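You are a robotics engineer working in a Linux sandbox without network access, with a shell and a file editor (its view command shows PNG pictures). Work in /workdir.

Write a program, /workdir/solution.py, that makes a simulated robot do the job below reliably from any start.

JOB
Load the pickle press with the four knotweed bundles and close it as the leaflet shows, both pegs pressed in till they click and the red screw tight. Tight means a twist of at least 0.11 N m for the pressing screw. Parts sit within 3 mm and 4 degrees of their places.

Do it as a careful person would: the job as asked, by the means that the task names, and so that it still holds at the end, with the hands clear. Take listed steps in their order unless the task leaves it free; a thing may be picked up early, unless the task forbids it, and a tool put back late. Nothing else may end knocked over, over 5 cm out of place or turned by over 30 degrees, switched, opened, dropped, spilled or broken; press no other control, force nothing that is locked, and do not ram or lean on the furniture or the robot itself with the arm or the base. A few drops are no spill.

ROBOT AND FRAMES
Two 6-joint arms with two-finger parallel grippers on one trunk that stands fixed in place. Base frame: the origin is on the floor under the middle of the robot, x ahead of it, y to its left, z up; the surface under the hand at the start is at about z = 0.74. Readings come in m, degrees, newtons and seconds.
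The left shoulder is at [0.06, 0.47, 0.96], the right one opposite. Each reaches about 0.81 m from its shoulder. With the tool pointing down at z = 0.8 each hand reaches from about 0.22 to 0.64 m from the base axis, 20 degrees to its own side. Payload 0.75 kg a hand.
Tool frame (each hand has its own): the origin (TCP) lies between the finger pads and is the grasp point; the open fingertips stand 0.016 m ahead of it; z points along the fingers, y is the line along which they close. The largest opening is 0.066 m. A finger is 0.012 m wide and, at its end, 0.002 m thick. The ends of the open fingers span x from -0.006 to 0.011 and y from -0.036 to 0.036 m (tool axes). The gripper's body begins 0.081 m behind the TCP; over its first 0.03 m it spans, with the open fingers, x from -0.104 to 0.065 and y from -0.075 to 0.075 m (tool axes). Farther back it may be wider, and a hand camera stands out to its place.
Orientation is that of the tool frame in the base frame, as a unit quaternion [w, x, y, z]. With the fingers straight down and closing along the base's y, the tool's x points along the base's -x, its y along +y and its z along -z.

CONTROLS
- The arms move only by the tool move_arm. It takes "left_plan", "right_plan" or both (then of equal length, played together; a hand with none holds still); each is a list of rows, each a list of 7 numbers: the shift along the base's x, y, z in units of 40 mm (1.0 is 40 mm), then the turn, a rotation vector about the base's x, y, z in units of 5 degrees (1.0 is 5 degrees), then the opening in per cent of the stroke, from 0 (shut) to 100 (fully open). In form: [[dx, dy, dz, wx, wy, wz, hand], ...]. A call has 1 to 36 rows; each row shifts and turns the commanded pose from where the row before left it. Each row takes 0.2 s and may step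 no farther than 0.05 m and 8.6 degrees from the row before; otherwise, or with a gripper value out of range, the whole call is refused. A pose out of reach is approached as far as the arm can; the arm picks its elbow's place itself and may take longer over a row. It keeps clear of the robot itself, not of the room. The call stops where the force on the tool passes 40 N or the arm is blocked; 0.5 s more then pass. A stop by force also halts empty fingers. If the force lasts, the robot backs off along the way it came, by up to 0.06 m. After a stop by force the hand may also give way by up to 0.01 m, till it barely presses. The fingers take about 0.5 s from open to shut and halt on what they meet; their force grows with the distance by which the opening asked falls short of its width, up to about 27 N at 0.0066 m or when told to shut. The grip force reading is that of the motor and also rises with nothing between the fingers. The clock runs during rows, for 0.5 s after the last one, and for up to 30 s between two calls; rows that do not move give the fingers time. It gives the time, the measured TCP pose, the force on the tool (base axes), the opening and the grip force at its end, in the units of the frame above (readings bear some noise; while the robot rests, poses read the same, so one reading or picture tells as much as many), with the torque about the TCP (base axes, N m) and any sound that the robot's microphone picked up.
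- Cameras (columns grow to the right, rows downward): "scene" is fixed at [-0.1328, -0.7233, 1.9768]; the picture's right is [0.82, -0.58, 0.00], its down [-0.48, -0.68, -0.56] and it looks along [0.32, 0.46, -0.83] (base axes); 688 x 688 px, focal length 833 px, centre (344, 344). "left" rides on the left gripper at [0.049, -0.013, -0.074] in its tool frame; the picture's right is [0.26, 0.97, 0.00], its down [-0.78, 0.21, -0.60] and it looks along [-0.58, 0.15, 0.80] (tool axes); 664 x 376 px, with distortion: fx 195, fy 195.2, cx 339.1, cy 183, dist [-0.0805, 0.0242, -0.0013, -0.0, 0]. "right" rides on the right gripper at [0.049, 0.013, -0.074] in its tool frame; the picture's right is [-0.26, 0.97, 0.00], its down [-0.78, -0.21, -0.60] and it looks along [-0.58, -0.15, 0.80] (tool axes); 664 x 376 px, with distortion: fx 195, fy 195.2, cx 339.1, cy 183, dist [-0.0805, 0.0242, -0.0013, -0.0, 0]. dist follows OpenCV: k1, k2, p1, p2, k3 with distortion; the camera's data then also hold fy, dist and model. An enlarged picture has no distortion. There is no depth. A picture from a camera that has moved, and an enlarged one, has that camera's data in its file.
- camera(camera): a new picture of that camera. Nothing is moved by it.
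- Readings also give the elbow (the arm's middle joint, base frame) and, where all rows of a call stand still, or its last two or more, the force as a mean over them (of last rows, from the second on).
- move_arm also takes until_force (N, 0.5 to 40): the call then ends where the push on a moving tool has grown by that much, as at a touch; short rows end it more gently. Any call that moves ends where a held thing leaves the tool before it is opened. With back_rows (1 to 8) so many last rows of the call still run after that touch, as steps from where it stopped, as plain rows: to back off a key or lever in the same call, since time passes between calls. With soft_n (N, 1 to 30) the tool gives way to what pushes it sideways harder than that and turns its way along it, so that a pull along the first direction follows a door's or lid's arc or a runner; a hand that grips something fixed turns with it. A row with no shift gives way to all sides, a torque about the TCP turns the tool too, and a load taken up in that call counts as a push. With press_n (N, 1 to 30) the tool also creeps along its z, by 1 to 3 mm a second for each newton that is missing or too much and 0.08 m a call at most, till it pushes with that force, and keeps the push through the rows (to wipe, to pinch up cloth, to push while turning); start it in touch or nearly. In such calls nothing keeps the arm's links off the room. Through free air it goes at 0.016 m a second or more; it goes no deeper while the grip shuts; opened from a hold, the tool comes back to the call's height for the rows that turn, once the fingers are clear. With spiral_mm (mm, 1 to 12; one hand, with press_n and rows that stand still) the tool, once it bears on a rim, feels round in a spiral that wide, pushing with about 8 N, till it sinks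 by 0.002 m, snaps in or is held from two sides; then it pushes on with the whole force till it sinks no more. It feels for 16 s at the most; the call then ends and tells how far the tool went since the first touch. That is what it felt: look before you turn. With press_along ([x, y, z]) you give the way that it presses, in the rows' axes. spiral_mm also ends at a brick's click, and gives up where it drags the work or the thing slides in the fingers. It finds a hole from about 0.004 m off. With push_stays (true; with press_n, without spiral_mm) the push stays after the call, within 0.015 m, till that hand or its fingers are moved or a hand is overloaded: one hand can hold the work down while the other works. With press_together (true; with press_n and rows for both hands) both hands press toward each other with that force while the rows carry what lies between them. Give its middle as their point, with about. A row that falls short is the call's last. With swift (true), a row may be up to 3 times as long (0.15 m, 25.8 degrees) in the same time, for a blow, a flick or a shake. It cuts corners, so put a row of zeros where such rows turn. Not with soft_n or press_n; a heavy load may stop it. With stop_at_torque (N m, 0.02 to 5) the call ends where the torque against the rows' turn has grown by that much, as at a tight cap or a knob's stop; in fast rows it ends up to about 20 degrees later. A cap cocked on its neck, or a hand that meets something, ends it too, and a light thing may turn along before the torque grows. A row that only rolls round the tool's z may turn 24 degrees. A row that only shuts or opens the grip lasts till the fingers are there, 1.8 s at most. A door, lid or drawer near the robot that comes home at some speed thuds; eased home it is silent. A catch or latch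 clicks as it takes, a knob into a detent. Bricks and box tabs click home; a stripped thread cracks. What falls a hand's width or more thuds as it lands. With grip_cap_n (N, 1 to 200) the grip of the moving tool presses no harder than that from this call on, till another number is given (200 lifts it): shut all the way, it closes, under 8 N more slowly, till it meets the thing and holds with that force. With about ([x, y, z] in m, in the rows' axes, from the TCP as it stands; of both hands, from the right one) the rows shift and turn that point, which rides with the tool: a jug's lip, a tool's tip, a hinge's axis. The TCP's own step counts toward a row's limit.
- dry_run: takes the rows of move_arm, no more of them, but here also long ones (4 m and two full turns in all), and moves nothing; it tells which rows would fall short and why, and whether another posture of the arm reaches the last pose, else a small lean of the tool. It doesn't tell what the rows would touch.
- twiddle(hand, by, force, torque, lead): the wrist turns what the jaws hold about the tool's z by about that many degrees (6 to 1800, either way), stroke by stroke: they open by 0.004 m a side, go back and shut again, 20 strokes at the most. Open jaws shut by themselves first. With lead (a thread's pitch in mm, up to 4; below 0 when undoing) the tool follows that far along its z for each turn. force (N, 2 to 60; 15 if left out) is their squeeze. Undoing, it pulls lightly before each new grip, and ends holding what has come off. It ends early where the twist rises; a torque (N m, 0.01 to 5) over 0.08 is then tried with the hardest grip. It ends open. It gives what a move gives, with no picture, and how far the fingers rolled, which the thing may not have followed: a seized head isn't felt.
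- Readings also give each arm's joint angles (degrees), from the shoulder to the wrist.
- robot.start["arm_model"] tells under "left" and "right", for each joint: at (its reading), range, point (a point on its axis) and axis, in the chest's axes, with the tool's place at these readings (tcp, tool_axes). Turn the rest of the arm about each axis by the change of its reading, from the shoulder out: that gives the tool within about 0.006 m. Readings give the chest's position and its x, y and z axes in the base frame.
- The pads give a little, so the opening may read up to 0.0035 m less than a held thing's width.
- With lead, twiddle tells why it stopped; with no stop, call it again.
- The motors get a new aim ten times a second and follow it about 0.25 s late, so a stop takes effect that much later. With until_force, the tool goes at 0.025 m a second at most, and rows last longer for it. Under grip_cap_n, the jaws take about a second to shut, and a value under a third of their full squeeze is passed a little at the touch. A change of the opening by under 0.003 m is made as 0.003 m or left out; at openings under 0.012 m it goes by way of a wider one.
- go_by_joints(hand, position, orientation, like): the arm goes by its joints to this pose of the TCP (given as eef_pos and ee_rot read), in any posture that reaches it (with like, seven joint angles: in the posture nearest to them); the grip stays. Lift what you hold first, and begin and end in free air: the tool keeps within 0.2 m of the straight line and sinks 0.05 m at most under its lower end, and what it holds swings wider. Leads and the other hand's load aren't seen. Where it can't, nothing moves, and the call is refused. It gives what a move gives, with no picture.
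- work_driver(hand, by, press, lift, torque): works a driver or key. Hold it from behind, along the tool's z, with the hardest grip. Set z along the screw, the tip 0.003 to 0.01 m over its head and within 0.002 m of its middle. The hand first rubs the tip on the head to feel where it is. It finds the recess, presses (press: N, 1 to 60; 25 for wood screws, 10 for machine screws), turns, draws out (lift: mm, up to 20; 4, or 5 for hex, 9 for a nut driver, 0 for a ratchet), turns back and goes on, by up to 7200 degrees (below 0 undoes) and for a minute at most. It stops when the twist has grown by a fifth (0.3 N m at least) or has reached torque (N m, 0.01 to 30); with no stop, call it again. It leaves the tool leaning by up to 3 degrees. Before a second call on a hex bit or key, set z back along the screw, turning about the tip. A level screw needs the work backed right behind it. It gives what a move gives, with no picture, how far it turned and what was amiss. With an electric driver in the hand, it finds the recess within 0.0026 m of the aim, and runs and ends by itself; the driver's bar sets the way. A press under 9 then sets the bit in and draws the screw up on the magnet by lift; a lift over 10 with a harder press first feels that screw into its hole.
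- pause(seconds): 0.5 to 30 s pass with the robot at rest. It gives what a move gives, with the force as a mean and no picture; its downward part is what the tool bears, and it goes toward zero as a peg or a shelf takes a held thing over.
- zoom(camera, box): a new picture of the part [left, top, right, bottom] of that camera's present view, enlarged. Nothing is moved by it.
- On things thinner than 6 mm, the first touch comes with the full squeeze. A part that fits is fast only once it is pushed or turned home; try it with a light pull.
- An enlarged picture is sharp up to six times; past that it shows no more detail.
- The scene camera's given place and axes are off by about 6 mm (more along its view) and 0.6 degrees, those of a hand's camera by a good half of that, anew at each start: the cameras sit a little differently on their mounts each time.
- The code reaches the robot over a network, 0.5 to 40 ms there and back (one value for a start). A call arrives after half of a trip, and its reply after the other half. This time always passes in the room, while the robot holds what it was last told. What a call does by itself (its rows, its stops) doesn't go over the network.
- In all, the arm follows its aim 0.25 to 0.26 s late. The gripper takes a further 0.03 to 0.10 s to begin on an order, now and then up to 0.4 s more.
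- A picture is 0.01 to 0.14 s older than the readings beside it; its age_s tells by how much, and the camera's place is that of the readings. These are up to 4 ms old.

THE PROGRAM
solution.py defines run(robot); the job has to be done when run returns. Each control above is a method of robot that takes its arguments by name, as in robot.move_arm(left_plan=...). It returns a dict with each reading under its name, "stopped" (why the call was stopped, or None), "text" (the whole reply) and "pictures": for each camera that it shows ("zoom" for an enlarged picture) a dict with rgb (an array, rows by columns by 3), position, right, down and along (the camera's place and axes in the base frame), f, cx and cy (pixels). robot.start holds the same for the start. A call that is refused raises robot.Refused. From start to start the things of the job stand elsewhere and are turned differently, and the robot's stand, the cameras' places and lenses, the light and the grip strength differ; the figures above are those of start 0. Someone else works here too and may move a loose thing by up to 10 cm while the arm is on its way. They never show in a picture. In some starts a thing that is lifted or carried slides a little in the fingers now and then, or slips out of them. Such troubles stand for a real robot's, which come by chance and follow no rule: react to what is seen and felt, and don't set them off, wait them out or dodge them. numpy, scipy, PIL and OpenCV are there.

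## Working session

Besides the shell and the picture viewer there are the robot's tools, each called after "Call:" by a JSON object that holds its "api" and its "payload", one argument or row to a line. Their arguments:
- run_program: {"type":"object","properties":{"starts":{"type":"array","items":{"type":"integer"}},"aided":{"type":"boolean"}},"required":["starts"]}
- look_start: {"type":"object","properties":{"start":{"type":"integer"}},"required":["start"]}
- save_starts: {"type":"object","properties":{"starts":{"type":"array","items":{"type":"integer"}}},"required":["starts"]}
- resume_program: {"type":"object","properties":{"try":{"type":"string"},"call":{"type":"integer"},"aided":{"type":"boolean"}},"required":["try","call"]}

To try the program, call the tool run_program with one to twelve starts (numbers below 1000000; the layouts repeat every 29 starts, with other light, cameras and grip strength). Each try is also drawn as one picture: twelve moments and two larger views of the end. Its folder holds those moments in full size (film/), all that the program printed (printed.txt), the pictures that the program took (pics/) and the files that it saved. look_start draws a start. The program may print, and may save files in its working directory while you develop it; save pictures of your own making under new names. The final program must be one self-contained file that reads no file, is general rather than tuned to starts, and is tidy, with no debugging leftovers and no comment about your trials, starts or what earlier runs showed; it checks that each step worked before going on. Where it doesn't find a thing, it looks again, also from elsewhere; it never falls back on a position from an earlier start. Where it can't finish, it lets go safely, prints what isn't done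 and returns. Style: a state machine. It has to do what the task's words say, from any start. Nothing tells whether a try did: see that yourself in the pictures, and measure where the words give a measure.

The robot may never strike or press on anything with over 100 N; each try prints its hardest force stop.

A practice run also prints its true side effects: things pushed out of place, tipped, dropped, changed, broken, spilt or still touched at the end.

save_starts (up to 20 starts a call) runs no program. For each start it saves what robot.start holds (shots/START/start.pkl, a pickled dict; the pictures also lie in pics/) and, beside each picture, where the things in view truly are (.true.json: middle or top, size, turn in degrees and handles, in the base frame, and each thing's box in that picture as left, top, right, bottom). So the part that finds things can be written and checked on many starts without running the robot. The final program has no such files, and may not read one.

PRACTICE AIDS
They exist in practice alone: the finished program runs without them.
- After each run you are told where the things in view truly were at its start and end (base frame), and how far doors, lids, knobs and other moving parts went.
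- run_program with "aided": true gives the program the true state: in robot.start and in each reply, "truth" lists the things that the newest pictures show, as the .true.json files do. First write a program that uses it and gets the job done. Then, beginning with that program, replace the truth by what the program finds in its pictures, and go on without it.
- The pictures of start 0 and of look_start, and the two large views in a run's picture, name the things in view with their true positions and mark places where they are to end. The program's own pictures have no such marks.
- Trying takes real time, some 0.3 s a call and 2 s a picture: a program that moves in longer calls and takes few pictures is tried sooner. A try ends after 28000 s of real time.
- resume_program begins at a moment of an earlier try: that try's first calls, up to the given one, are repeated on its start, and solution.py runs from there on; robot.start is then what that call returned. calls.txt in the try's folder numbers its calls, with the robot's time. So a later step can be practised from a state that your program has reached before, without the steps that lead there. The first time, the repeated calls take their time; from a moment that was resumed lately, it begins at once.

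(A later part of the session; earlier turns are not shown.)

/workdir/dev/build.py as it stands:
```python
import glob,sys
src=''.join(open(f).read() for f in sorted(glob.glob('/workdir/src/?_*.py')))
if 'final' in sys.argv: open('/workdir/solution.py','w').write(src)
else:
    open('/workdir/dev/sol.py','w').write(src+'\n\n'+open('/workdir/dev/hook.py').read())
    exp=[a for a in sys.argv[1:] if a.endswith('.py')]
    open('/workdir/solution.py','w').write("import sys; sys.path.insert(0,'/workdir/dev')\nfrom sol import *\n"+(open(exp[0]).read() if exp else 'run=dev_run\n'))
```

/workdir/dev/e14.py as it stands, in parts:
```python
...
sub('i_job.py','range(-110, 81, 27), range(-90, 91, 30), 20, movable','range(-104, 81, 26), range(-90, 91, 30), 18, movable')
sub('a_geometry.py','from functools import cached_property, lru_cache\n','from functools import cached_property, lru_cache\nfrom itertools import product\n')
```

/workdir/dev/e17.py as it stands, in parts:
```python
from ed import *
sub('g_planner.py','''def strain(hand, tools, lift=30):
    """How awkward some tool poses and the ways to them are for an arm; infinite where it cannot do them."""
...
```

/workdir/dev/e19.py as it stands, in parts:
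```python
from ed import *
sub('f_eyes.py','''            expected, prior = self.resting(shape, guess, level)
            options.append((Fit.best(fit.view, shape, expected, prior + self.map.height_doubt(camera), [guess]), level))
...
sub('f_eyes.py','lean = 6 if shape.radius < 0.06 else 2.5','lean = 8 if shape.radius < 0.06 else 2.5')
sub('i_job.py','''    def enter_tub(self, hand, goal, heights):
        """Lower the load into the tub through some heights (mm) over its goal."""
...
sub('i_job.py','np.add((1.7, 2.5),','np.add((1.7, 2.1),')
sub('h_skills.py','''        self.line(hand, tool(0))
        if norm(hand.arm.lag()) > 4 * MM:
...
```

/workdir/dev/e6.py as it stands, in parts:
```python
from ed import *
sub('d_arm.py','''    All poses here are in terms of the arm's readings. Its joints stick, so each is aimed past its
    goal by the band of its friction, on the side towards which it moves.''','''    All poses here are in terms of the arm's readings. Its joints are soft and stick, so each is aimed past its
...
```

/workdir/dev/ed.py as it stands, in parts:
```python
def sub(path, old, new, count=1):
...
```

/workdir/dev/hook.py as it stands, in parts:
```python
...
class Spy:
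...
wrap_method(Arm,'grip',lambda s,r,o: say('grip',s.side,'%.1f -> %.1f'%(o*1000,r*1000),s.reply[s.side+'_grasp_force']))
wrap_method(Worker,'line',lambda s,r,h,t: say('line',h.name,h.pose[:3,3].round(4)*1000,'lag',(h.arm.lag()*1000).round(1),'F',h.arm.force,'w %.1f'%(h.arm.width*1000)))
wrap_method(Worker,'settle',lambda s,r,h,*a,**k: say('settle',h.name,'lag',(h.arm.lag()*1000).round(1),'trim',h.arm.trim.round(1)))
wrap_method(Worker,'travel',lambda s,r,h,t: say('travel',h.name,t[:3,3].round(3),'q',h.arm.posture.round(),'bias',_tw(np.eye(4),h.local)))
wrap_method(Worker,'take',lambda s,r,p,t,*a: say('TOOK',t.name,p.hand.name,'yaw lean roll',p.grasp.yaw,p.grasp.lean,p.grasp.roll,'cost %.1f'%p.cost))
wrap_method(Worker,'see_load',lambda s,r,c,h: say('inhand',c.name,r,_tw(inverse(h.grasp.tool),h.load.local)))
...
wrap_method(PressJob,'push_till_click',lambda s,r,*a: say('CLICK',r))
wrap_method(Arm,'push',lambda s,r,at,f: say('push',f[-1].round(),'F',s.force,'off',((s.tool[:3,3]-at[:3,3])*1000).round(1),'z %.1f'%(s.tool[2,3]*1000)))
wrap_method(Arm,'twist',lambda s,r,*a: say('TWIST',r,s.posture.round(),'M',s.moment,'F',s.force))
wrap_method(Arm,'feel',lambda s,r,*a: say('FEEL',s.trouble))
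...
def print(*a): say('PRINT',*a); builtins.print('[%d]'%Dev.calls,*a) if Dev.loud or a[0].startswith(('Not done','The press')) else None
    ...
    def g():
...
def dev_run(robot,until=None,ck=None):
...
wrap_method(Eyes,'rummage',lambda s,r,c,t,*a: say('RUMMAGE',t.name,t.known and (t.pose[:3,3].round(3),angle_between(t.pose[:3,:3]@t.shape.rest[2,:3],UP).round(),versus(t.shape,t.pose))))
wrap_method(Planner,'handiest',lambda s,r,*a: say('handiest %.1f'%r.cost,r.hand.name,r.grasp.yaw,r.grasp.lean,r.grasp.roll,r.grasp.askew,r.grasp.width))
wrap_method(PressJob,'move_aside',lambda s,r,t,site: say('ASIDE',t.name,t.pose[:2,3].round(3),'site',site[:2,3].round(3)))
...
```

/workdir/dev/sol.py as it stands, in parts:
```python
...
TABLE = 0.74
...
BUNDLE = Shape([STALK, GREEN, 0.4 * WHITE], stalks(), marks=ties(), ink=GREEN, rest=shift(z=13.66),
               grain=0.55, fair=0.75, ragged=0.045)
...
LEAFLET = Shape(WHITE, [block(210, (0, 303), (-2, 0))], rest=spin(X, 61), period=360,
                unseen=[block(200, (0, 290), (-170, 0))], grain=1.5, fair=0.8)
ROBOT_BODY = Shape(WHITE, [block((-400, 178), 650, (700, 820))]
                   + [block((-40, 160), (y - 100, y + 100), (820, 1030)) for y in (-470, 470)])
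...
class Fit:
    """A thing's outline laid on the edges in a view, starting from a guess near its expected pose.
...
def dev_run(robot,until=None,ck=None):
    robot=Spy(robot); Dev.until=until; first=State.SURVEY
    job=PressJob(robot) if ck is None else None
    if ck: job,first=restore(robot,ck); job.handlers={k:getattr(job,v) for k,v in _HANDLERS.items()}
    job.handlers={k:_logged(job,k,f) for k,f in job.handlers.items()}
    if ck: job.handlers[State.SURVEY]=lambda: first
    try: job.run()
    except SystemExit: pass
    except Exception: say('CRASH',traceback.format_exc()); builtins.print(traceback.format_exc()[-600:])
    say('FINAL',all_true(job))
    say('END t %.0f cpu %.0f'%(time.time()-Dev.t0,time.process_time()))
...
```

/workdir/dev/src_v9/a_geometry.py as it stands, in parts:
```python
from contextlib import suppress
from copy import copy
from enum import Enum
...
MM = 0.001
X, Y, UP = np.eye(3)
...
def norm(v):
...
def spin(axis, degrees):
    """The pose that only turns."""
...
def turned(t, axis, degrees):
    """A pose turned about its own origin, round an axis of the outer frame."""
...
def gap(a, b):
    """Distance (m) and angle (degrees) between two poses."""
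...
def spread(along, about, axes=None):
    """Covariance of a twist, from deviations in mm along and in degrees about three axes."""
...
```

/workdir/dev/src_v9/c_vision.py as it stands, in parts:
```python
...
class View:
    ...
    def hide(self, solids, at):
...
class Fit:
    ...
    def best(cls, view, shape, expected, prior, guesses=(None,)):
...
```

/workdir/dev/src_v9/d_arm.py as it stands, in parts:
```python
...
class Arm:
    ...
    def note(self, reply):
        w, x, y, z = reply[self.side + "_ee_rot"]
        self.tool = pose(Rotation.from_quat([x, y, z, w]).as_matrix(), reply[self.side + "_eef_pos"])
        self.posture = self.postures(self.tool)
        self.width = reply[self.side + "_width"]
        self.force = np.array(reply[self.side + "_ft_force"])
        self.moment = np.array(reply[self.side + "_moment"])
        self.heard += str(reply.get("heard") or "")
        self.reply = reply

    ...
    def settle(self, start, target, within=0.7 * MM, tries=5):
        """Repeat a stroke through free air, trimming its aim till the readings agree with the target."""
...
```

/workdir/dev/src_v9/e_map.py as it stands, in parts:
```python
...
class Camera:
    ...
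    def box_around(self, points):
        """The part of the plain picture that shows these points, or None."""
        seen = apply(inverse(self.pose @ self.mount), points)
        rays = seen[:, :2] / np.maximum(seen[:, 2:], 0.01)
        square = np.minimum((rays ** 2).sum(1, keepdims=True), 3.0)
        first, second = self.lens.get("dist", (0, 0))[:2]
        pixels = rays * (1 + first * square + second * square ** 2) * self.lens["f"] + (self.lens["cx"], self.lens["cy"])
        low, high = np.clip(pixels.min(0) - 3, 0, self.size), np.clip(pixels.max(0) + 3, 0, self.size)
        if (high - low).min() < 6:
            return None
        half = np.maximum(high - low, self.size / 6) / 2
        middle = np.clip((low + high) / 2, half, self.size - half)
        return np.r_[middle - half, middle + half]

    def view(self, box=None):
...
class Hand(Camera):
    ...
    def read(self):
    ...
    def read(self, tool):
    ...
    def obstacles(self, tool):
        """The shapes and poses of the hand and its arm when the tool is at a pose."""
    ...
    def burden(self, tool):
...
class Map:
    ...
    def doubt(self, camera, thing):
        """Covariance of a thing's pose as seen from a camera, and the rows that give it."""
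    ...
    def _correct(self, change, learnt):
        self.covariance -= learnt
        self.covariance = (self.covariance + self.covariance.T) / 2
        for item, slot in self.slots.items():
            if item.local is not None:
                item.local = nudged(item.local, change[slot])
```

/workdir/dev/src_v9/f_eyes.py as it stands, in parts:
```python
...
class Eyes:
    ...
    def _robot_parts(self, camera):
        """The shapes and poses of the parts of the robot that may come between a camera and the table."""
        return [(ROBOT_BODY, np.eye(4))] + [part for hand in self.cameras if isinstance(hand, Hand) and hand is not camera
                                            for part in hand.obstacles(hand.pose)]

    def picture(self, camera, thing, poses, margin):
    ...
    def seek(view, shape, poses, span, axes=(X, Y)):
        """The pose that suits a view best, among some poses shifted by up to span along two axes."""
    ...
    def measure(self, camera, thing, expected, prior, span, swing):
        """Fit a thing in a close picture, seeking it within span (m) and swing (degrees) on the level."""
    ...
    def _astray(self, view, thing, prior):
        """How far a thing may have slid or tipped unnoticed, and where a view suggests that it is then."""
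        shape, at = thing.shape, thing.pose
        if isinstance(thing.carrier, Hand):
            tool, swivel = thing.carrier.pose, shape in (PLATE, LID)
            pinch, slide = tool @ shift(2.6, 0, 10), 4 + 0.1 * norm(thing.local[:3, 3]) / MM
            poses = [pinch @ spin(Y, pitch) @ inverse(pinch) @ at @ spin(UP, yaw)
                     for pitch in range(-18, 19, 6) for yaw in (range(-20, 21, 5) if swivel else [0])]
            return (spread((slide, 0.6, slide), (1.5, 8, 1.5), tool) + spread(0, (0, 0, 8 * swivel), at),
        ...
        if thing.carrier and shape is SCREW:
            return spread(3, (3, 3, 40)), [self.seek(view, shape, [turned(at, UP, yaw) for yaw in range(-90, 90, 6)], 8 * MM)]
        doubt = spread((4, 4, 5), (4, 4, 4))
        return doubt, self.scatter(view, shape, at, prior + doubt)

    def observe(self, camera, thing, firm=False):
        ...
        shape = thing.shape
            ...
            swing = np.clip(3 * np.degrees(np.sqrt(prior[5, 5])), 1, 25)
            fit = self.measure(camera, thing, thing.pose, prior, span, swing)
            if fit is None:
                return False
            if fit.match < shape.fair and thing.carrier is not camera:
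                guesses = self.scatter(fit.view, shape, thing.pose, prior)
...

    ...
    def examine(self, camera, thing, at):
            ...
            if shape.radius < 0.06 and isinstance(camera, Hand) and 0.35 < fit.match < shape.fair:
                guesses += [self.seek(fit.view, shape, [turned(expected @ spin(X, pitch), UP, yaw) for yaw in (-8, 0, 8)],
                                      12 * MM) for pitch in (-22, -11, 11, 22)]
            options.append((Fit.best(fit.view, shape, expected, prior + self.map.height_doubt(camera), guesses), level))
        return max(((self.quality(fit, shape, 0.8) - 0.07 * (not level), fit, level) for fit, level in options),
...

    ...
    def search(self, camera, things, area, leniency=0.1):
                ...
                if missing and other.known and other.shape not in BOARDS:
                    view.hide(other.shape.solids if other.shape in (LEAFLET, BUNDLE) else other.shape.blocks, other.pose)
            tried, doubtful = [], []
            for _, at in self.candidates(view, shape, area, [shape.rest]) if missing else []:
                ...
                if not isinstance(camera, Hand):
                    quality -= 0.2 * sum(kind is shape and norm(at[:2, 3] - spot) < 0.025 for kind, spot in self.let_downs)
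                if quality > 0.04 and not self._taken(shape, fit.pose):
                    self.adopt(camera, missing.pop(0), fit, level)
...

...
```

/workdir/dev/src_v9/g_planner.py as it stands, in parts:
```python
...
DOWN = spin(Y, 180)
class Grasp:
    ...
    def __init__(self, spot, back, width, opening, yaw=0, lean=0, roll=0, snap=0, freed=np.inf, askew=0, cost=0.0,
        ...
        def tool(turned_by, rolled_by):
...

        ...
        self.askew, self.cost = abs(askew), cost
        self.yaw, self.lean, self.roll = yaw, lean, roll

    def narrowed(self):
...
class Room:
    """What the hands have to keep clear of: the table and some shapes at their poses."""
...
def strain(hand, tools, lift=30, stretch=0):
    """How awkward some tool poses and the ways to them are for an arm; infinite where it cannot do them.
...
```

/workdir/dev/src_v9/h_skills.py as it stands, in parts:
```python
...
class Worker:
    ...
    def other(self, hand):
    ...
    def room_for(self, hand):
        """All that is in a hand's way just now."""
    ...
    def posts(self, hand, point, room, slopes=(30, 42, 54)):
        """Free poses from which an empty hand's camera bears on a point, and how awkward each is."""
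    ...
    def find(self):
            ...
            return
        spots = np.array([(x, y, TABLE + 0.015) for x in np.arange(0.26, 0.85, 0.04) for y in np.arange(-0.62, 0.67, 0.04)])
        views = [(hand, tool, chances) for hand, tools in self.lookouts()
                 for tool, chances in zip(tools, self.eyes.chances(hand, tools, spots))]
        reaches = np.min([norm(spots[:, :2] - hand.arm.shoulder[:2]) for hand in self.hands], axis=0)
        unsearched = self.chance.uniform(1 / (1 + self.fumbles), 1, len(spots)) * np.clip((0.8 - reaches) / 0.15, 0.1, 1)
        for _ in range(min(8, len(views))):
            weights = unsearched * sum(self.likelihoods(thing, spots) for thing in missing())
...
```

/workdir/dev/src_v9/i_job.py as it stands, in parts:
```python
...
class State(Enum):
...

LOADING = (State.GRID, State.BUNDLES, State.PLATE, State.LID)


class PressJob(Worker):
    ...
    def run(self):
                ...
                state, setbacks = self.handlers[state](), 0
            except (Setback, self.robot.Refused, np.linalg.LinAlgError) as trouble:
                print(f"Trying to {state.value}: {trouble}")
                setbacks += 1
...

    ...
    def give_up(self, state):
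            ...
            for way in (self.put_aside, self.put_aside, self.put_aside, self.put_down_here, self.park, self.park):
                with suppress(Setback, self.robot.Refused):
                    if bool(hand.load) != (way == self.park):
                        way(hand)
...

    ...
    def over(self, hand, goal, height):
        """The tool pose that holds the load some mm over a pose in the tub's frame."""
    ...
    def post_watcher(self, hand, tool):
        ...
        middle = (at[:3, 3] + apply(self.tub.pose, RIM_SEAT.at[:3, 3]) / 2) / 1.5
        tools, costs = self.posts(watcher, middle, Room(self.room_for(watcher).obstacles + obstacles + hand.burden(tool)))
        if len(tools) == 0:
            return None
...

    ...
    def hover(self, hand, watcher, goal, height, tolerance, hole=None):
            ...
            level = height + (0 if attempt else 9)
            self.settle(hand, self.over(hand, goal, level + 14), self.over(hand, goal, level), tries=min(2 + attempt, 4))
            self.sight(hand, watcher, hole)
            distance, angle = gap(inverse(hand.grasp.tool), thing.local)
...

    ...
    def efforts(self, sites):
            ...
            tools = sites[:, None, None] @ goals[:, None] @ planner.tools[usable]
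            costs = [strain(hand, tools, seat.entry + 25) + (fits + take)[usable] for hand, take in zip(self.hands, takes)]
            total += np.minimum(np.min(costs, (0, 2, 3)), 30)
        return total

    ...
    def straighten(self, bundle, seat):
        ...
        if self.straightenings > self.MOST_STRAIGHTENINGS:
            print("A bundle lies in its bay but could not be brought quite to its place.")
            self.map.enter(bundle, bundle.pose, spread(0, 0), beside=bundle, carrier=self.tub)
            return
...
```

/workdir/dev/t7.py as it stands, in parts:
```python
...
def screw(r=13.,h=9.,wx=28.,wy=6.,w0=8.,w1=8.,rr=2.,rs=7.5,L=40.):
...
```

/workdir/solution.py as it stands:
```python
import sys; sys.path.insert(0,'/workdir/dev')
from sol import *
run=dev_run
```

```bash
cd /workdir; grep -n "\.force\b\|\.moment\b\|\.yaw\b\|\.lean\b\|\.roll\b" src/*.py | grep -v np.roll; cat > dev/e20.py <<'E'
from ed import *
sub('a_geometry.py','from contextlib import suppress\n','''"""Loads the pickle press with the four knotweed bundles and closes it.

The order is that of the leaflet: grid, bundles, plate, lid, both pegs, screw. PressJob, at the end, is the state
machine. It rests on a few layers:

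  Shape, View, Fit, Sweep   outlines of the things, laid on the edges in a picture
  Arm                       moves for soft, sticky joints
  Hand, Map, Eyes           the things' poses and the cameras' errors, kept in step with one another
  Grasp, Room, Planner      which hand takes a thing how, and whether by way of the table
  Worker                    finding, taking, carrying and setting down

One hand carries a part while the other watches, so that the part is steered by what both cameras see of it and the tub.
"""

from contextlib import suppress
''')
sub('d_arm.py','''        self.force = np.array(reply[self.side + "_ft_force"])
        self.moment = np.array(reply[self.side + "_moment"])
''','')
sub('g_planner.py','''        self.yaw, self.lean, self.roll = yaw, lean, roll
''','')
sub('e_map.py','''        pixels = rays * (1 + first * square + second * square ** 2) * self.lens["f"] + (self.lens["cx"], self.lens["cy"])
''','''        rays *= 1 + first * square + second * square ** 2
        pixels = rays * self.lens["f"] + (self.lens["cx"], self.lens["cy"])
''')
sub('e_map.py','''        self.covariance -= learnt
        self.covariance = (self.covariance + self.covariance.T) / 2
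''','''        variances, axes = np.linalg.eigh(self.covariance - learnt)
        self.covariance = axes * np.maximum(variances, 0) @ axes.T
''')
sub('f_eyes.py','''        return [(ROBOT_BODY, np.eye(4))] + [part for hand in self.cameras if isinstance(hand, Hand) and hand is not camera
                                            for part in hand.obstacles(hand.pose)]
''','''        hands = [hand for hand in self.cameras if isinstance(hand, Hand) and hand is not camera]
        return [(ROBOT_BODY, np.eye(4))] + [part for hand in hands for part in hand.obstacles(hand.pose)]
''')
sub('f_eyes.py','''            return spread(3, (3, 3, 40)), [self.seek(view, shape, [turned(at, UP, yaw) for yaw in range(-90, 90, 6)], 8 * MM)]
''','''            poses = [turned(at, UP, yaw) for yaw in range(-90, 90, 6)]
            return spread(3, (3, 3, 40)), [self.seek(view, shape, poses, 8 * MM)]
''')
sub('f_eyes.py','''            fit = self.measure(camera, thing, thing.pose, prior, span, swing)
            if fit is None:
                return False
''','''            expected = thing.pose
            fit = self.measure(camera, thing, expected, prior, span, swing)
            if fit is None:
                return False
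            if gap(expected, thing.pose)[0] > 0.15 * MM:  # the picture has shown that the hand crept with its load
                prior, rows = self.map.doubt(camera, thing)
                fit = Fit.best(fit.view, shape, thing.pose, prior, (None, fit.pose))
''')
sub('f_eyes.py','''                guesses += [self.seek(fit.view, shape, [turned(expected @ spin(X, pitch), UP, yaw) for yaw in (-8, 0, 8)],
                                      12 * MM) for pitch in (-22, -11, 11, 22)]
''','''                for pitch in (-22, -11, 11, 22):
                    poses = [turned(expected @ spin(X, pitch), UP, yaw) for yaw in (-8, 0, 8)]
                    guesses.append(self.seek(fit.view, shape, poses, 12 * MM))
''')
sub('f_eyes.py','''                    view.hide(other.shape.solids if other.shape in (LEAFLET, BUNDLE) else other.shape.blocks, other.pose)
''','''                    pieces = other.shape.solids if other.shape in (LEAFLET, BUNDLE) else other.shape.blocks
                    view.hide(pieces, other.pose)
''')
sub('f_eyes.py','''                    quality -= 0.2 * sum(kind is shape and norm(at[:2, 3] - spot) < 0.025 for kind, spot in self.let_downs)
''','''                    quality -= 0.2 * sum(norm(at[:2, 3] - spot) < 0.025
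                                         for kind, spot in self.let_downs if kind is shape)
''')
sub('h_skills.py','''        spots = np.array([(x, y, TABLE + 0.015) for x in np.arange(0.26, 0.85, 0.04) for y in np.arange(-0.62, 0.67, 0.04)])
''','''        spots = np.array(list(product(np.arange(0.26, 0.85, 0.04), np.arange(-0.62, 0.67, 0.04), [TABLE + 0.015])))
''')
sub('h_skills.py','''        unsearched = self.chance.uniform(1 / (1 + self.fumbles), 1, len(spots)) * np.clip((0.8 - reaches) / 0.15, 0.1, 1)
''','''        unsearched = np.clip((0.8 - reaches) / 0.15, 0.1, 1)
        unsearched *= self.chance.uniform(1 / (1 + self.fumbles), 1, len(spots))
''')
sub('i_job.py','''        tools, costs = self.posts(watcher, middle, Room(self.room_for(watcher).obstacles + obstacles + hand.burden(tool)))
''','''        room = Room(self.room_for(watcher).obstacles + obstacles + hand.burden(tool))
        tools, costs = self.posts(watcher, middle, room)
''')
sub('i_job.py','''            self.settle(hand, self.over(hand, goal, level + 14), self.over(hand, goal, level), tries=min(2 + attempt, 4))
''','''            target = self.over(hand, goal, level)
            self.settle(hand, self.over(hand, goal, level + 14), target, tries=min(2 + attempt, 4))
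''')
sub('i_job.py','''            costs = [strain(hand, tools, seat.entry + 25) + (fits + take)[usable] for hand, take in zip(self.hands, takes)]
''','''            costs = [strain(hand, tools, seat.entry + 25) + (fits + take)[usable]
                     for hand, take in zip(self.hands, takes)]
''')
sub('i_job.py','''            except (Setback, self.robot.Refused, np.linalg.LinAlgError) as trouble:
''','''            except (Setback, self.robot.Refused, *RECKONING_ERRORS) as trouble:
''')
sub('i_job.py','''                with suppress(Setback, self.robot.Refused):
''','''                with suppress(Setback, self.robot.Refused, *RECKONING_ERRORS):
''')
sub('i_job.py','''LOADING = (State.GRID, State.BUNDLES, State.PLATE, State.LID)
''','''LOADING = (State.GRID, State.BUNDLES, State.PLATE, State.LID)
RECKONING_ERRORS = (ArithmeticError, LookupError, ValueError, cv2.error)  # from a degenerate picture or pose
''')
sub('i_job.py','''            print("A bundle lies in its bay but could not be brought quite to its place.")
''','''            print("Not done: a bundle lies in its bay, but could not be brought quite to its place.")
''')
s=open('hook.py').read()
s=s.replace("'F',h.arm.force","'F',h.arm.reply[h.name+'_ft_force']").replace("'F',s.force","'F',s.reply[s.side+'_ft_force']").replace("'M',s.moment","'M',s.reply[s.side+'_moment']")
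s=s.replace("'yaw lean roll',p.grasp.yaw,p.grasp.lean,p.grasp.roll","'yaw lean roll',*ylr(p.grasp,t.shape)").replace("r.grasp.yaw,r.grasp.lean,r.grasp.roll,","*ylr(r.grasp,a[0].shape),")
s+='''
def ylr(g,shape):
    R=DOWN[:3,:3].T@shape.rest[:3,:3]@g.tool[:3,:3]
    y,r,l=Rotation.from_matrix(R).as_euler('ZXY',degrees=True); return round(-y),round(l),round(r)
'''
open('hook.py','w').write(s)
E
cd dev; python3 e20.py; cd ..; awk 'length>120{print FILENAME":"FNR": "length}' src/*.py; cat > dev/x15.py <<'E'
def run(robot): dev_run(robot, ck='/workdir/runs/063_start64/ck_SURVEY_99.pkl', until=State.TUB)
E
python3 dev/build.py dev/x15.py; python3 -c "import solution"; ls runs/063_start64/*SURVEY*
```

```text
src/d_arm.py:88:        self.force = np.array(reply[self.side + "_ft_force"])
src/d_arm.py:89:        self.moment = np.array(reply[self.side + "_moment"])
src/g_planner.py:28:        self.yaw, self.lean, self.roll = yaw, lean, roll
runs/063_start64/ck_SURVEY_159.pkl
runs/063_start64/ck_SURVEY_2.pkl
runs/063_start64/ck_SURVEY_219.pkl
runs/063_start64/ck_SURVEY_278.pkl
runs/063_start64/ck_SURVEY_337.pkl
runs/063_start64/ck_SURVEY_99.pkl
```

```bash
cd /workdir; sed -i 's/    if ck: job.handlers\[State.SURVEY\]=lambda: first/    if ck and first is not State.SURVEY: job.handlers[State.SURVEY]=lambda: first/' dev/hook.py; python3 dev/build.py dev/x15.py; grep -n "if ck" dev/sol.py
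```

```text
2952:    job=PressJob(robot) if ck is None else None
2953:    if ck: job,first=restore(robot,ck); job.handlers={k:getattr(job,v) for k,v in _HANDLERS.items()}
2955:    if ck and first is not State.SURVEY: job.handlers[State.SURVEY]=lambda: first
```

Call:
{"api": "resume_program", "payload": {
  "try": "063_start64",
  "call": 99,
  "aided": true
}}

```text
start 64: the program ran to its end; ended at 142 s after 13 calls; force stops 0; side effects: none; picture: runs/064_start64/film.png
truly, at the start (base frame, m): pickle press tub middle [0.486, 0.07, 0.773], turned -89.0 degrees; drain grid middle [0.46, 0.266, 0.761], turned 0.0 degrees; knotweed bundle middle [0.365, 0.474, 0.759], turned -5.0 degrees; knotweed bundle middle [0.433, 0.393, 0.762], turned -2.0 degrees; knotweed bundle middle [0.487, 0.389, 0.762], turned 1.0 degrees; knotweed bundle middle [0.62, 0.484, 0.754], turned -38.0 degrees; pressing plate middle [0.447, -0.13, 0.758], turned -3.0 degrees; pickle press lid middle [0.44, -0.25, 0.761], turned -3.0 degrees; locking peg middle [0.408, -0.466, 0.75], turned 27.0 degrees; locking peg middle [0.477, -0.376, 0.758], turned 66.0 degrees; pressing screw middle [0.314, -0.37, 0.757], turned 53.0 degrees; pickle press board middle [0.441, -0.234, 0.754], turned -93.0 degrees; knotweed bundle board middle [0.46, 0.328, 0.744], turned -90.0 degrees
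truly, at the end (base frame, m): pickle press tub middle [0.486, 0.07, 0.773], turned -89.0 degrees; drain grid middle [0.46, 0.266, 0.761], turned 0.0 degrees; knotweed bundle middle [0.365, 0.474, 0.759], turned -5.0 degrees; knotweed bundle middle [0.433, 0.393, 0.762], turned -2.0 degrees; knotweed bundle middle [0.487, 0.389, 0.762], turned 1.0 degrees; knotweed bundle middle [0.62, 0.484, 0.754], turned -38.0 degrees; pressing plate middle [0.447, -0.13, 0.758], turned -3.0 degrees; pickle press lid middle [0.44, -0.25, 0.761], turned -3.0 degrees; locking peg middle [0.408, -0.466, 0.75], turned 27.0 degrees; locking peg middle [0.477, -0.376, 0.758], turned 66.0 degrees; pressing screw middle [0.314, -0.37, 0.757], turned 53.0 degrees; pickle press board middle [0.441, -0.234, 0.754], turned -93.0 degrees; blue tea bowl middle [0.423, -0.638, 0.763], turned -90.0 degrees; blue tea bowl middle [0.327, -0.67, 0.763], turned -90.0 degrees
```

```bash
cd /workdir; cut -c1-170 runs/064_start64/dev.txt | tail -30
```

```text
[99 122] STATE SURVEY t 32 cpu 1
[100 126] travel left [0.09 0.24 1.  ] q [-82. 102. 114.  -0.  78.  -2.] bias [0. 0. 0. 0. 0. 0.]
[105 126] cands [] t 41
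[106 136] travel right [ 0.35 -0.32  0.93] q [ 29.  78. 104.  -2.  65.   1.] bias [ 0.  -0.1 -1.8  1.4  0.2 -0. ]
[111 136] cands [0.53] t 52
[112 136]  measure right screw span 13/20 match 0.56 mk 0.00 shown 0.98 surp 1.3 [-0.3  0.3  2.9 -9.7  4.2  0.8] err [ 6.  -7.3 -4.4] yaw -0.9
[112 136] examine screw 0.02 [ 0.33 -0.39  0.76]
[112 136] FOUND right screw [ 0.33 -0.38  0.76] err [ 1.  -1.3 -6.3] yaw 2.4
[112 136] STATE TUB t 54 cpu 13
[112 136] FINAL 
[112 136] END t 54 cpu 13
```

```bash
cd /workdir; python3 dev/build.py; cat solution.py
```

```text
import sys; sys.path.insert(0,'/workdir/dev')
from sol import *
run=dev_run
```

Call:
{"api": "run_program", "payload": {
  "starts": [87,88,89,92,95,100,106,110,111,112],
  "aided": true
}}

```text
start 87: the program ran to its end; ended at 1466 s after 1037 calls; force stops 0; side effects: none; picture: runs/065_start87/film.png
truly, at the start (base frame, m): pickle press tub middle [0.45, 0.019, 0.773], turned -97.0 degrees; drain grid middle [0.41, 0.216, 0.761], turned 0.0 degrees; knotweed bundle middle [0.353, 0.436, 0.754], turned 104.0 degrees; knotweed bundle middle [0.383, 0.343, 0.762], turned -2.0 degrees; knotweed bundle middle [0.437, 0.339, 0.762], turned 1.0 degrees; knotweed bundle middle [0.602, 0.385, 0.754], turned -86.0 degrees; pressing plate middle [0.424, -0.165, 0.758], turned 1.0 degrees; pickle press lid middle [0.394, -0.314, 0.761], turned 1.0 degrees; locking peg middle [0.408, -0.535, 0.75], turned -67.0 degrees; pressing screw middle [0.674, -0.298, 0.753], turned 145.0 degrees; knotweed bundle board middle [0.41, 0.278, 0.744], turned -90.0 degrees; pickle press board middle [0.394, -0.298, 0.754], turned -89.0 degrees; pickle press leaflet middle [0.677, -0.011, 0.873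], turned -87.0 degrees
truly, at the end (base frame, m): pickle press tub middle [0.36, 0.051, 0.773], turned 178.0 degrees; drain grid middle [0.36, 0.051, 0.757], turned 178.0 degrees; knotweed bundle middle [0.42, 0.048, 0.762], turned -3.0 degrees; knotweed bundle middle [0.301, 0.054, 0.762], turned -3.0 degrees; knotweed bundle middle [0.383, 0.051, 0.762], turned 178.0 degrees; knotweed bundle middle [0.337, 0.053, 0.762], turned 178.0 degrees; pressing plate middle [0.36, 0.051, 0.786], turned -3.0 degrees; pickle press lid middle [0.36, 0.05, 0.813], turned 177.0 degrees; locking peg middle [0.264, 0.055, 0.811], turned 104.0 degrees; locking peg middle [0.456, 0.046, 0.811], turned -119.0 degrees; pressing screw middle [0.36, 0.05, 0.821], turned 121.0 degrees; pickle press board middle [0.394, -0.298, 0.754], turned -89.0 degrees; knotweed bundle board middle [0.41, 0.278, 0.744], turned -90.0 degrees
[1037] The press is loaded and closed, both pegs have clicked and the screw is tight.

start 88: the program ran to its end; ended at 1291 s after 888 calls; force stops 0; side effects: none; picture: runs/065_start88/film.png
truly, at the start (base frame, m): pickle press tub middle [0.404, -0.026, 0.773], turned -180.0 degrees; drain grid middle [0.378, 0.15, 0.76], turned 117.0 degrees; knotweed bundle middle [0.518, 0.332, 0.759], turned -79.0 degrees; knotweed bundle middle [0.363, 0.35, 0.762], turned 0.0 degrees; knotweed bundle middle [0.417, 0.347, 0.762], turned 3.0 degrees; knotweed bundle middle [0.547, 0.179, 0.754], turned -165.0 degrees; pressing plate middle [0.41, -0.189, 0.758], turned 0.0 degrees; pickle press lid middle [0.41, -0.309, 0.761], turned 0.0 degrees; locking peg middle [0.622, -0.484, 0.75], turned 127.0 degrees; locking peg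 middle [0.477, -0.515, 0.75], turned 159.0 degrees; pressing screw middle [0.449, -0.441, 0.761], turned -88.0 degrees; pickle press board middle [0.41, -0.293, 0.754], turned -90.0 degrees; knotweed bundle board middle [0.392, 0.286, 0.744], turned -88.0 degrees; pickle press leaflet middle [0.682, 0.005, 0.873], turned -84.0 degrees
truly, at the end (base frame, m): pickle press tub middle [0.295, 0.039, 0.773], turned 92.0 degrees; drain grid middle [0.294, 0.04, 0.757], turned 92.0 degrees; knotweed bundle middle [0.298, -0.023, 0.762], turned -88.0 degrees; knotweed bundle middle [0.294, 0.099, 0.762], turned -89.0 degrees; knotweed bundle middle [0.295, 0.016, 0.762], turned -87.0 degrees; knotweed bundle middle [0.294, 0.062, 0.762], turned -88.0 degrees; pressing plate middle [0.295, 0.039, 0.786], turned -88.0 degrees; pickle press lid middle [0.295, 0.039, 0.813], turned -88.0 degrees; locking peg middle [0.292, 0.135, 0.811], turned -101.0 degrees; locking peg middle [0.298, -0.057, 0.811], turned 152.0 degrees; pressing screw middle [0.295, 0.039, 0.821], turned -163.0 degrees; knotweed bundle board middle [0.392, 0.286, 0.744], turned -88.0 degrees; pickle press board middle [0.41, -0.292, 0.754], turned -90.0 degrees
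[888] The press is loaded and closed, both pegs have clicked and the screw is tight.

start 89: the program ran to its end; ended at 1946 s after 1432 calls; force stops 0; side effects: none; picture: runs/065_start89/film.png
truly, at the start (base frame, m): pickle press tub middle [0.407, 0.12, 0.773], turned -167.0 degrees; drain grid middle [0.401, 0.317, 0.761], turned -3.0 degrees; knotweed bundle middle [0.265, 0.496, 0.754], turned -4.0 degrees; knotweed bundle middle [0.381, 0.446, 0.762], turned -5.0 degrees; knotweed bundle middle [0.434, 0.439, 0.762], turned -2.0 degrees; knotweed bundle middle [0.499, 0.471, 0.762], turned -31.0 degrees; pressing plate middle [0.368, -0.062, 0.758], turned 6.0 degrees; pickle press lid middle [0.381, -0.181, 0.761], turned 6.0 degrees; locking peg middle [0.324, -0.315, 0.758], turned 15.0 degrees; locking peg middle [0.483, -0.433, 0.75], turned -67.0 degrees; pressing screw middle [0.337, -0.394, 0.753], turned 48.0 degrees; pickle press board middle [0.379, -0.165, 0.754], turned -84.0 degrees; knotweed bundle board middle [0.404, 0.379, 0.744], turned -93.0 degrees; pickle press leaflet middle [0.682, 0.163, 0.873], turned -92.0 degrees
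truly, at the end (base frame, m): pickle press tub middle [0.405, 0.125, 0.773], turned -164.0 degrees; drain grid middle [0.406, 0.123, 0.757], turned -164.0 degrees; knotweed bundle middle [0.463, 0.14, 0.762], turned -163.0 degrees; knotweed bundle middle [0.347, 0.107, 0.762], turned 16.0 degrees; knotweed bundle middle [0.427, 0.13, 0.762], turned 16.0 degrees; knotweed bundle middle [0.383, 0.117, 0.762], turned 16.0 degrees; pressing plate middle [0.403, 0.123, 0.786], turned 16.0 degrees; pickle press lid middle [0.405, 0.125, 0.813], turned 16.0 degrees; locking peg middle [0.312, 0.099, 0.811], turned -162.0 degrees; locking peg middle [0.497, 0.151, 0.811], turned 89.0 degrees; pressing screw middle [0.405, 0.125, 0.821], turned -171.0 degrees; pickle press board middle [0.38, -0.165, 0.754], turned -84.0 degrees; knotweed bundle board middle [0.404, 0.379, 0.744], turned -93.0 degrees
[1432] The press is loaded and closed, both pegs have clicked and the screw is tight.

start 92: the program ran to its end; ended at 1540 s after 1072 calls; force stops 0; side effects: none; picture: runs/065_start92/film.png
truly, at the start (base frame, m): pickle press tub middle [0.488, 0.009, 0.773], turned -4.0 degrees; drain grid middle [0.446, 0.193, 0.76], turned 101.0 degrees; knotweed bundle middle [0.396, 0.39, 0.762], turned 5.0 degrees; knotweed bundle middle [0.45, 0.397, 0.762], turned 1.0 degrees; knotweed bundle middle [0.504, 0.396, 0.762], turned 4.0 degrees; knotweed bundle middle [0.598, 0.422, 0.76], turned -70.0 degrees; pressing plate middle [0.425, -0.126, 0.758], turned 177.0 degrees; pickle press lid middle [0.46, -0.25, 0.761], turned -3.0 degrees; locking peg middle [0.565, -0.44, 0.75], turned -51.0 degrees; locking peg middle [0.308, -0.437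, 0.75], turned 96.0 degrees; pressing screw middle [0.632, -0.376, 0.753], turned 113.0 degrees; pickle press board middle [0.461, -0.234, 0.754], turned -93.0 degrees; knotweed bundle board middle [0.48, 0.334, 0.744], turned -87.0 degrees; pickle press leaflet middle [0.729, 0.012, 0.873], turned -86.0 degrees
truly, at the end (base frame, m): pickle press tub middle [0.408, 0.11, 0.773], turned -19.0 degrees; drain grid middle [0.408, 0.11, 0.757], turned 161.0 degrees; knotweed bundle middle [0.463, 0.091, 0.762], turned 162.0 degrees; knotweed bundle middle [0.352, 0.128, 0.762], turned -18.0 degrees; knotweed bundle middle [0.386, 0.117, 0.762], turned 161.0 degrees; knotweed bundle middle [0.431, 0.103, 0.762], turned 162.0 degrees; pressing plate middle [0.408, 0.11, 0.786], turned 161.0 degrees; pickle press lid middle [0.409, 0.11, 0.813], turned -19.0 degrees; locking peg middle [0.317, 0.14, 0.811], turned -151.0 degrees; locking peg middle [0.499, 0.079, 0.811], turned -120.0 degrees; pressing screw middle [0.409, 0.11, 0.821], turned -176.0 degrees; pickle press board middle [0.461, -0.234, 0.754], turned -93.0 degrees
[1072] The press is loaded and closed, both pegs have clicked and the screw is tight.

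start 95: the program ran to its end; ended at 1397 s after 941 calls; force stops 0; side effects: none; picture: runs/065_start95/film.png
truly, at the start (base frame, m): pickle press tub middle [0.483, 0.029, 0.773], turned -10.0 degrees; drain grid middle [0.51, 0.216, 0.761], turned 0.0 degrees; knotweed bundle middle [0.474, 0.462, 0.754], turned -86.0 degrees; knotweed bundle middle [0.483, 0.343, 0.762], turned -2.0 degrees; knotweed bundle middle [0.537, 0.339, 0.762], turned 1.0 degrees; knotweed bundle middle [0.74, 0.381, 0.754], turned -158.0 degrees; pressing plate middle [0.511, -0.149, 0.758], turned -6.0 degrees; pickle press lid middle [0.5, -0.269, 0.761], turned -6.0 degrees; locking peg middle [0.486, -0.475, 0.75], turned -179.0 degrees; locking peg middle [0.361, -0.472, 0.75], turned -3.0 degrees; pressing screw middle [0.606, -0.518, 0.753], turned 135.0 degrees; pickle press board middle [0.501, -0.253, 0.754], turned -96.0 degrees; knotweed bundle board middle [0.51, 0.278, 0.744], turned -90.0 degrees
truly, at the end (base frame, m): pickle press tub middle [0.4, 0.035, 0.773], turned -95.0 degrees; drain grid middle [0.401, 0.033, 0.757], turned 86.0 degrees; knotweed bundle middle [0.407, 0.093, 0.762], turned -96.0 degrees; knotweed bundle middle [0.402, 0.057, 0.762], turned 86.0 degrees; knotweed bundle middle [0.395, -0.027, 0.762], turned -93.0 degrees; knotweed bundle middle [0.397, 0.012, 0.762], turned 86.0 degrees; pressing plate middle [0.401, 0.036, 0.786], turned -95.0 degrees; pickle press lid middle [0.4, 0.035, 0.813], turned -94.0 degrees; locking peg middle [0.408, 0.13, 0.811], turned -165.0 degrees; locking peg middle [0.392, -0.061, 0.811], turned -175.0 degrees; pressing screw middle [0.4, 0.035, 0.821], turned 125.0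 degrees
[941] The press is loaded and closed, both pegs have clicked and the screw is tight.

start 100: the program ran to its end; ended at 1318 s after 947 calls; force stops 0; side effects: none; picture: runs/065_start100/film.png
truly, at the start (base frame, m): pickle press tub middle [0.42, -0.047, 0.773], turned 2.0 degrees; drain grid middle [0.477, 0.118, 0.759], turned 64.0 degrees; knotweed bundle middle [0.61, 0.41, 0.754], turned 88.0 degrees; knotweed bundle middle [0.383, 0.343, 0.762], turned -2.0 degrees; knotweed bundle middle [0.453, 0.308, 0.762], turned -148.0 degrees; knotweed bundle middle [0.564, 0.285, 0.754], turned -14.0 degrees; pressing plate middle [0.393, -0.189, 0.758], turned 2.0 degrees; pickle press lid middle [0.396, -0.309, 0.761], turned 2.0 degrees; locking peg middle [0.548, -0.314, 0.75], turned -61.0 degrees; locking peg middle [0.291, -0.168, 0.758], turned 116.0 degrees; pressing screw middle [0.541, -0.423, 0.753], turned -35.0 degrees; pickle press board middle [0.396, -0.293, 0.754], turned -88.0 degrees; knotweed bundle board middle [0.41, 0.278, 0.744], turned -90.0 degrees; pickle press leaflet middle [0.675, 0.01, 0.873], turned -90.0 degrees
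truly, at the end (base frame, m): pickle press tub middle [0.295, -0.002, 0.773], turned 92.0 degrees; drain grid middle [0.295, -0.004, 0.757], turned 92.0 degrees; knotweed bundle middle [0.292, 0.058, 0.762], turned -87.0 degrees; knotweed bundle middle [0.293, 0.021, 0.762], turned 91.0 degrees; knotweed bundle middle [0.297, -0.065, 0.762], turned -88.0 degrees; pressing plate middle [0.294, -0.003, 0.786], turned 92.0 degrees; pickle press lid middle [0.294, -0.002, 0.813], turned 92.0 degrees; locking peg middle [0.292, 0.094, 0.811], turned -145.0 degrees; locking peg middle [0.297, -0.098, 0.811], turned -46.0 degrees; pressing screw middle [0.294, -0.002, 0.821], turned -157.0 degrees; pickle press board middle [0.396, -0.293, 0.754], turned -88.0 degrees; knotweed bundle board middle [0.41, 0.278, 0.744], turned -90.0 degrees
[947] The press is loaded and closed, both pegs have clicked and the screw is tight.

start 106: the program ran to its end; ended at 1598 s after 1090 calls; force stops 0; side effects: none; picture: runs/065_start106/film.png
truly, at the start (base frame, m): pickle press tub middle [0.482, -0.003, 0.773], turned 176.0 degrees; drain grid middle [0.548, 0.185, 0.761], turned -98.0 degrees; knotweed bundle middle [0.429, 0.225, 0.762], turned 169.0 degrees; knotweed bundle middle [0.473, 0.342, 0.762], turned 0.0 degrees; knotweed bundle middle [0.527, 0.34, 0.762], turned 3.0 degrees; knotweed bundle middle [0.397, 0.099, 0.754], turned 102.0 degrees; pressing plate middle [0.496, -0.169, 0.758], turned 0.0 degrees; pickle press lid middle [0.496, -0.289, 0.761], turned 0.0 degrees; locking peg middle [0.58, -0.392, 0.758], turned -124.0 degrees; locking peg middle [0.496, -0.41, 0.758], turned 118.0 degrees; pressing screw middle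 [0.426, -0.435, 0.761], turned 174.0 degrees; knotweed bundle board middle [0.502, 0.278, 0.744], turned -88.0 degrees; pickle press board middle [0.496, -0.273, 0.754], turned -90.0 degrees; pickle press leaflet middle [0.776, -0.01, 0.873], turned -88.0 degrees
truly, at the end (base frame, m): pickle press tub middle [0.428, -0.038, 0.773], turned -164.0 degrees; drain grid middle [0.428, -0.04, 0.757], turned -164.0 degrees; knotweed bundle middle [0.369, -0.056, 0.762], turned -161.0 degrees; knotweed bundle middle [0.483, -0.021, 0.762], turned -164.0 degrees; knotweed bundle middle [0.449, -0.031, 0.762], turned 17.0 degrees; knotweed bundle middle [0.405, -0.045, 0.762], turned 16.0 degrees; pressing plate middle [0.426, -0.037, 0.786], turned 16.0 degrees; pickle press lid middle [0.428, -0.037, 0.813], turned 16.0 degrees; locking peg middle [0.52, -0.011, 0.811], turned -93.0 degrees; locking peg middle [0.335, -0.065, 0.811], turned -83.0 degrees; pressing screw middle [0.428, -0.037, 0.821], turned -173.0 degrees
[1090] The press is loaded and closed, both pegs have clicked and the screw is tight.

start 110: the program ran to its end; ended at 1292 s after 888 calls; force stops 0; side effects: none; picture: runs/065_start110/film.png
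truly, at the start (base frame, m): pickle press tub middle [0.434, 0.075, 0.773], turned 32.0 degrees; drain grid middle [0.46, 0.266, 0.761], turned 0.0 degrees; knotweed bundle middle [0.375, 0.437, 0.762], turned -175.0 degrees; knotweed bundle middle [0.433, 0.393, 0.762], turned -2.0 degrees; knotweed bundle middle [0.487, 0.389, 0.762], turned 1.0 degrees; knotweed bundle middle [0.609, 0.334, 0.758], turned -127.0 degrees; pressing plate middle [0.437, -0.112, 0.758], turned 4.0 degrees; pickle press lid middle [0.444, -0.232, 0.761], turned 4.0 degrees; locking peg middle [0.612, -0.179, 0.75], turned 48.0 degrees; locking peg middle [0.616, -0.37, 0.75], turned 114.0 degrees; pressing screw middle [0.405, -0.358, 0.761], turned 10.0 degrees; pickle press board middle [0.443, -0.216, 0.754], turned -86.0 degrees; knotweed bundle board middle [0.46, 0.328, 0.744], turned -90.0 degrees; pickle press leaflet middle [0.725, 0.06, 0.873], turned -90.0 degrees
truly, at the end (base frame, m): pickle press tub middle [0.358, 0.077, 0.773], turned 88.0 degrees; drain grid middle [0.358, 0.076, 0.757], turned 88.0 degrees; knotweed bundle middle [0.359, 0.1, 0.762], turned -91.0 degrees; knotweed bundle middle [0.361, 0.137, 0.762], turned -93.0 degrees; knotweed bundle middle [0.357, 0.014, 0.762], turned 89.0 degrees; knotweed bundle middle [0.357, 0.054, 0.762], turned -91.0 degrees; pressing plate middle [0.359, 0.075, 0.786], turned -92.0 degrees; pickle press lid middle [0.358, 0.077, 0.813], turned 88.0 degrees; locking peg middle [0.361, 0.173, 0.811], turned -150.0 degrees; locking peg middle [0.354, -0.019, 0.811], turned -67.0 degrees; pressing screw middle [0.358, 0.077, 0.821], turned 118.0 degrees; pickle press board middle [0.444, -0.216, 0.754], turned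 -86.0 degrees
[888] The press is loaded and closed, both pegs have clicked and the screw is tight.

start 111: the program ran to its end; ended at 1297 s after 904 calls; force stops 0; side effects: none; picture: runs/065_start111/film.png
truly, at the start (base frame, m): pickle press tub middle [0.513, 0.065, 0.773], turned 98.0 degrees; drain grid middle [0.46, 0.266, 0.761], turned 0.0 degrees; knotweed bundle middle [0.383, 0.424, 0.762], turned -4.0 degrees; knotweed bundle middle [0.433, 0.393, 0.762], turned -2.0 degrees; knotweed bundle middle [0.487, 0.389, 0.762], turned 1.0 degrees; knotweed bundle middle [0.345, 0.099, 0.754], turned 108.0 degrees; pressing plate middle [0.449, -0.15, 0.758], turned -1.0 degrees; pickle press lid middle [0.447, -0.27, 0.761], turned -1.0 degrees; locking peg middle [0.479, -0.428, 0.75], turned -65.0 degrees; locking peg middle [0.625, -0.356, 0.75], turned 118.0 degrees; pressing screw middle [0.533, -0.444, 0.753], turned -163.0 degrees; knotweed bundle board middle [0.46, 0.328, 0.744], turned -90.0 degrees; pickle press board middle [0.447, -0.254, 0.754], turned -91.0 degrees; pickle press leaflet middle [0.734, 0.029, 0.873], turned -93.0 degrees
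truly, at the end (base frame, m): pickle press tub middle [0.346, 0.038, 0.773], turned 92.0 degrees; drain grid middle [0.346, 0.037, 0.757], turned 92.0 degrees; knotweed bundle middle [0.346, 0.015, 0.762], turned -87.0 degrees; knotweed bundle middle [0.343, 0.098, 0.762], turned -88.0 degrees; knotweed bundle middle [0.345, 0.06, 0.762], turned -87.0 degrees; knotweed bundle middle [0.348, -0.022, 0.762], turned 92.0 degrees; pressing plate middle [0.346, 0.037, 0.786], turned -88.0 degrees; pickle press lid middle [0.346, 0.037, 0.813], turned -88.0 degrees; locking peg middle [0.342, 0.134, 0.811], turned 159.0 degrees; locking peg middle [0.349, -0.058, 0.811], turned -63.0 degrees; pressing screw middle [0.346, 0.037, 0.821], turned 115.0 degrees; pickle press board middle [0.447, -0.254, 0.754], turned -91.0 degrees
[904] The press is loaded and closed, both pegs have clicked and the screw is tight.

start 112: the program ran to its end; ended at 1278 s after 906 calls; force stops 0; side effects: none; picture: runs/065_start112/film.png
truly, at the start (base frame, m): pickle press tub middle [0.4, 0.111, 0.773], turned -58.0 degrees; drain grid middle [0.41, 0.316, 0.761], turned 0.0 degrees; knotweed bundle middle [0.449, 0.577, 0.754], turned -84.0 degrees; knotweed bundle middle [0.369, 0.408, 0.762], turned 97.0 degrees; knotweed bundle middle [0.453, 0.435, 0.762], turned 5.0 degrees; knotweed bundle middle [0.558, 0.479, 0.758], turned -124.0 degrees; pressing plate middle [0.346, -0.083, 0.758], turned -1.0 degrees; pickle press lid middle [0.391, -0.204, 0.761], turned 0.0 degrees; locking peg middle [0.477, -0.323, 0.758], turned 95.0 degrees; locking peg middle [0.3, -0.385, 0.75], turned 168.0 degrees; pressing screw middle [0.655, -0.278,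 0.753], turned 82.0 degrees; pickle press board middle [0.391, -0.188, 0.754], turned -90.0 degrees; knotweed bundle board middle [0.41, 0.378, 0.744], turned -90.0 degrees; pickle press leaflet middle [0.68, 0.09, 0.873], turned -93.0 degrees
truly, at the end (base frame, m): pickle press tub middle [0.4, 0.1, 0.773], turned -58.0 degrees; drain grid middle [0.4, 0.1, 0.757], turned -57.0 degrees; knotweed bundle middle [0.413, 0.08, 0.762], turned 121.0 degrees; knotweed bundle middle [0.433, 0.048, 0.762], turned -58.0 degrees; knotweed bundle middle [0.389, 0.12, 0.762], turned -58.0 degrees; knotweed bundle middle [0.369, 0.152, 0.762], turned -57.0 degrees; pressing plate middle [0.4, 0.101, 0.786], turned -58.0 degrees; pickle press lid middle [0.401, 0.1, 0.813], turned -58.0 degrees; locking peg middle [0.451, 0.019, 0.811], turned -149.0 degrees; locking peg middle [0.349, 0.181, 0.811], turned -130.0 degrees; pressing screw middle [0.401, 0.1, 0.821], turned 129.0 degrees; pickle press board middle [0.391, -0.188, 0.754], turned -90.0 degrees; knotweed bundle board middle [0.41, 0.378, 0.744], turned -90.0 degrees
[906] The press is loaded and closed, both pegs have clicked and the screw is tight.
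```

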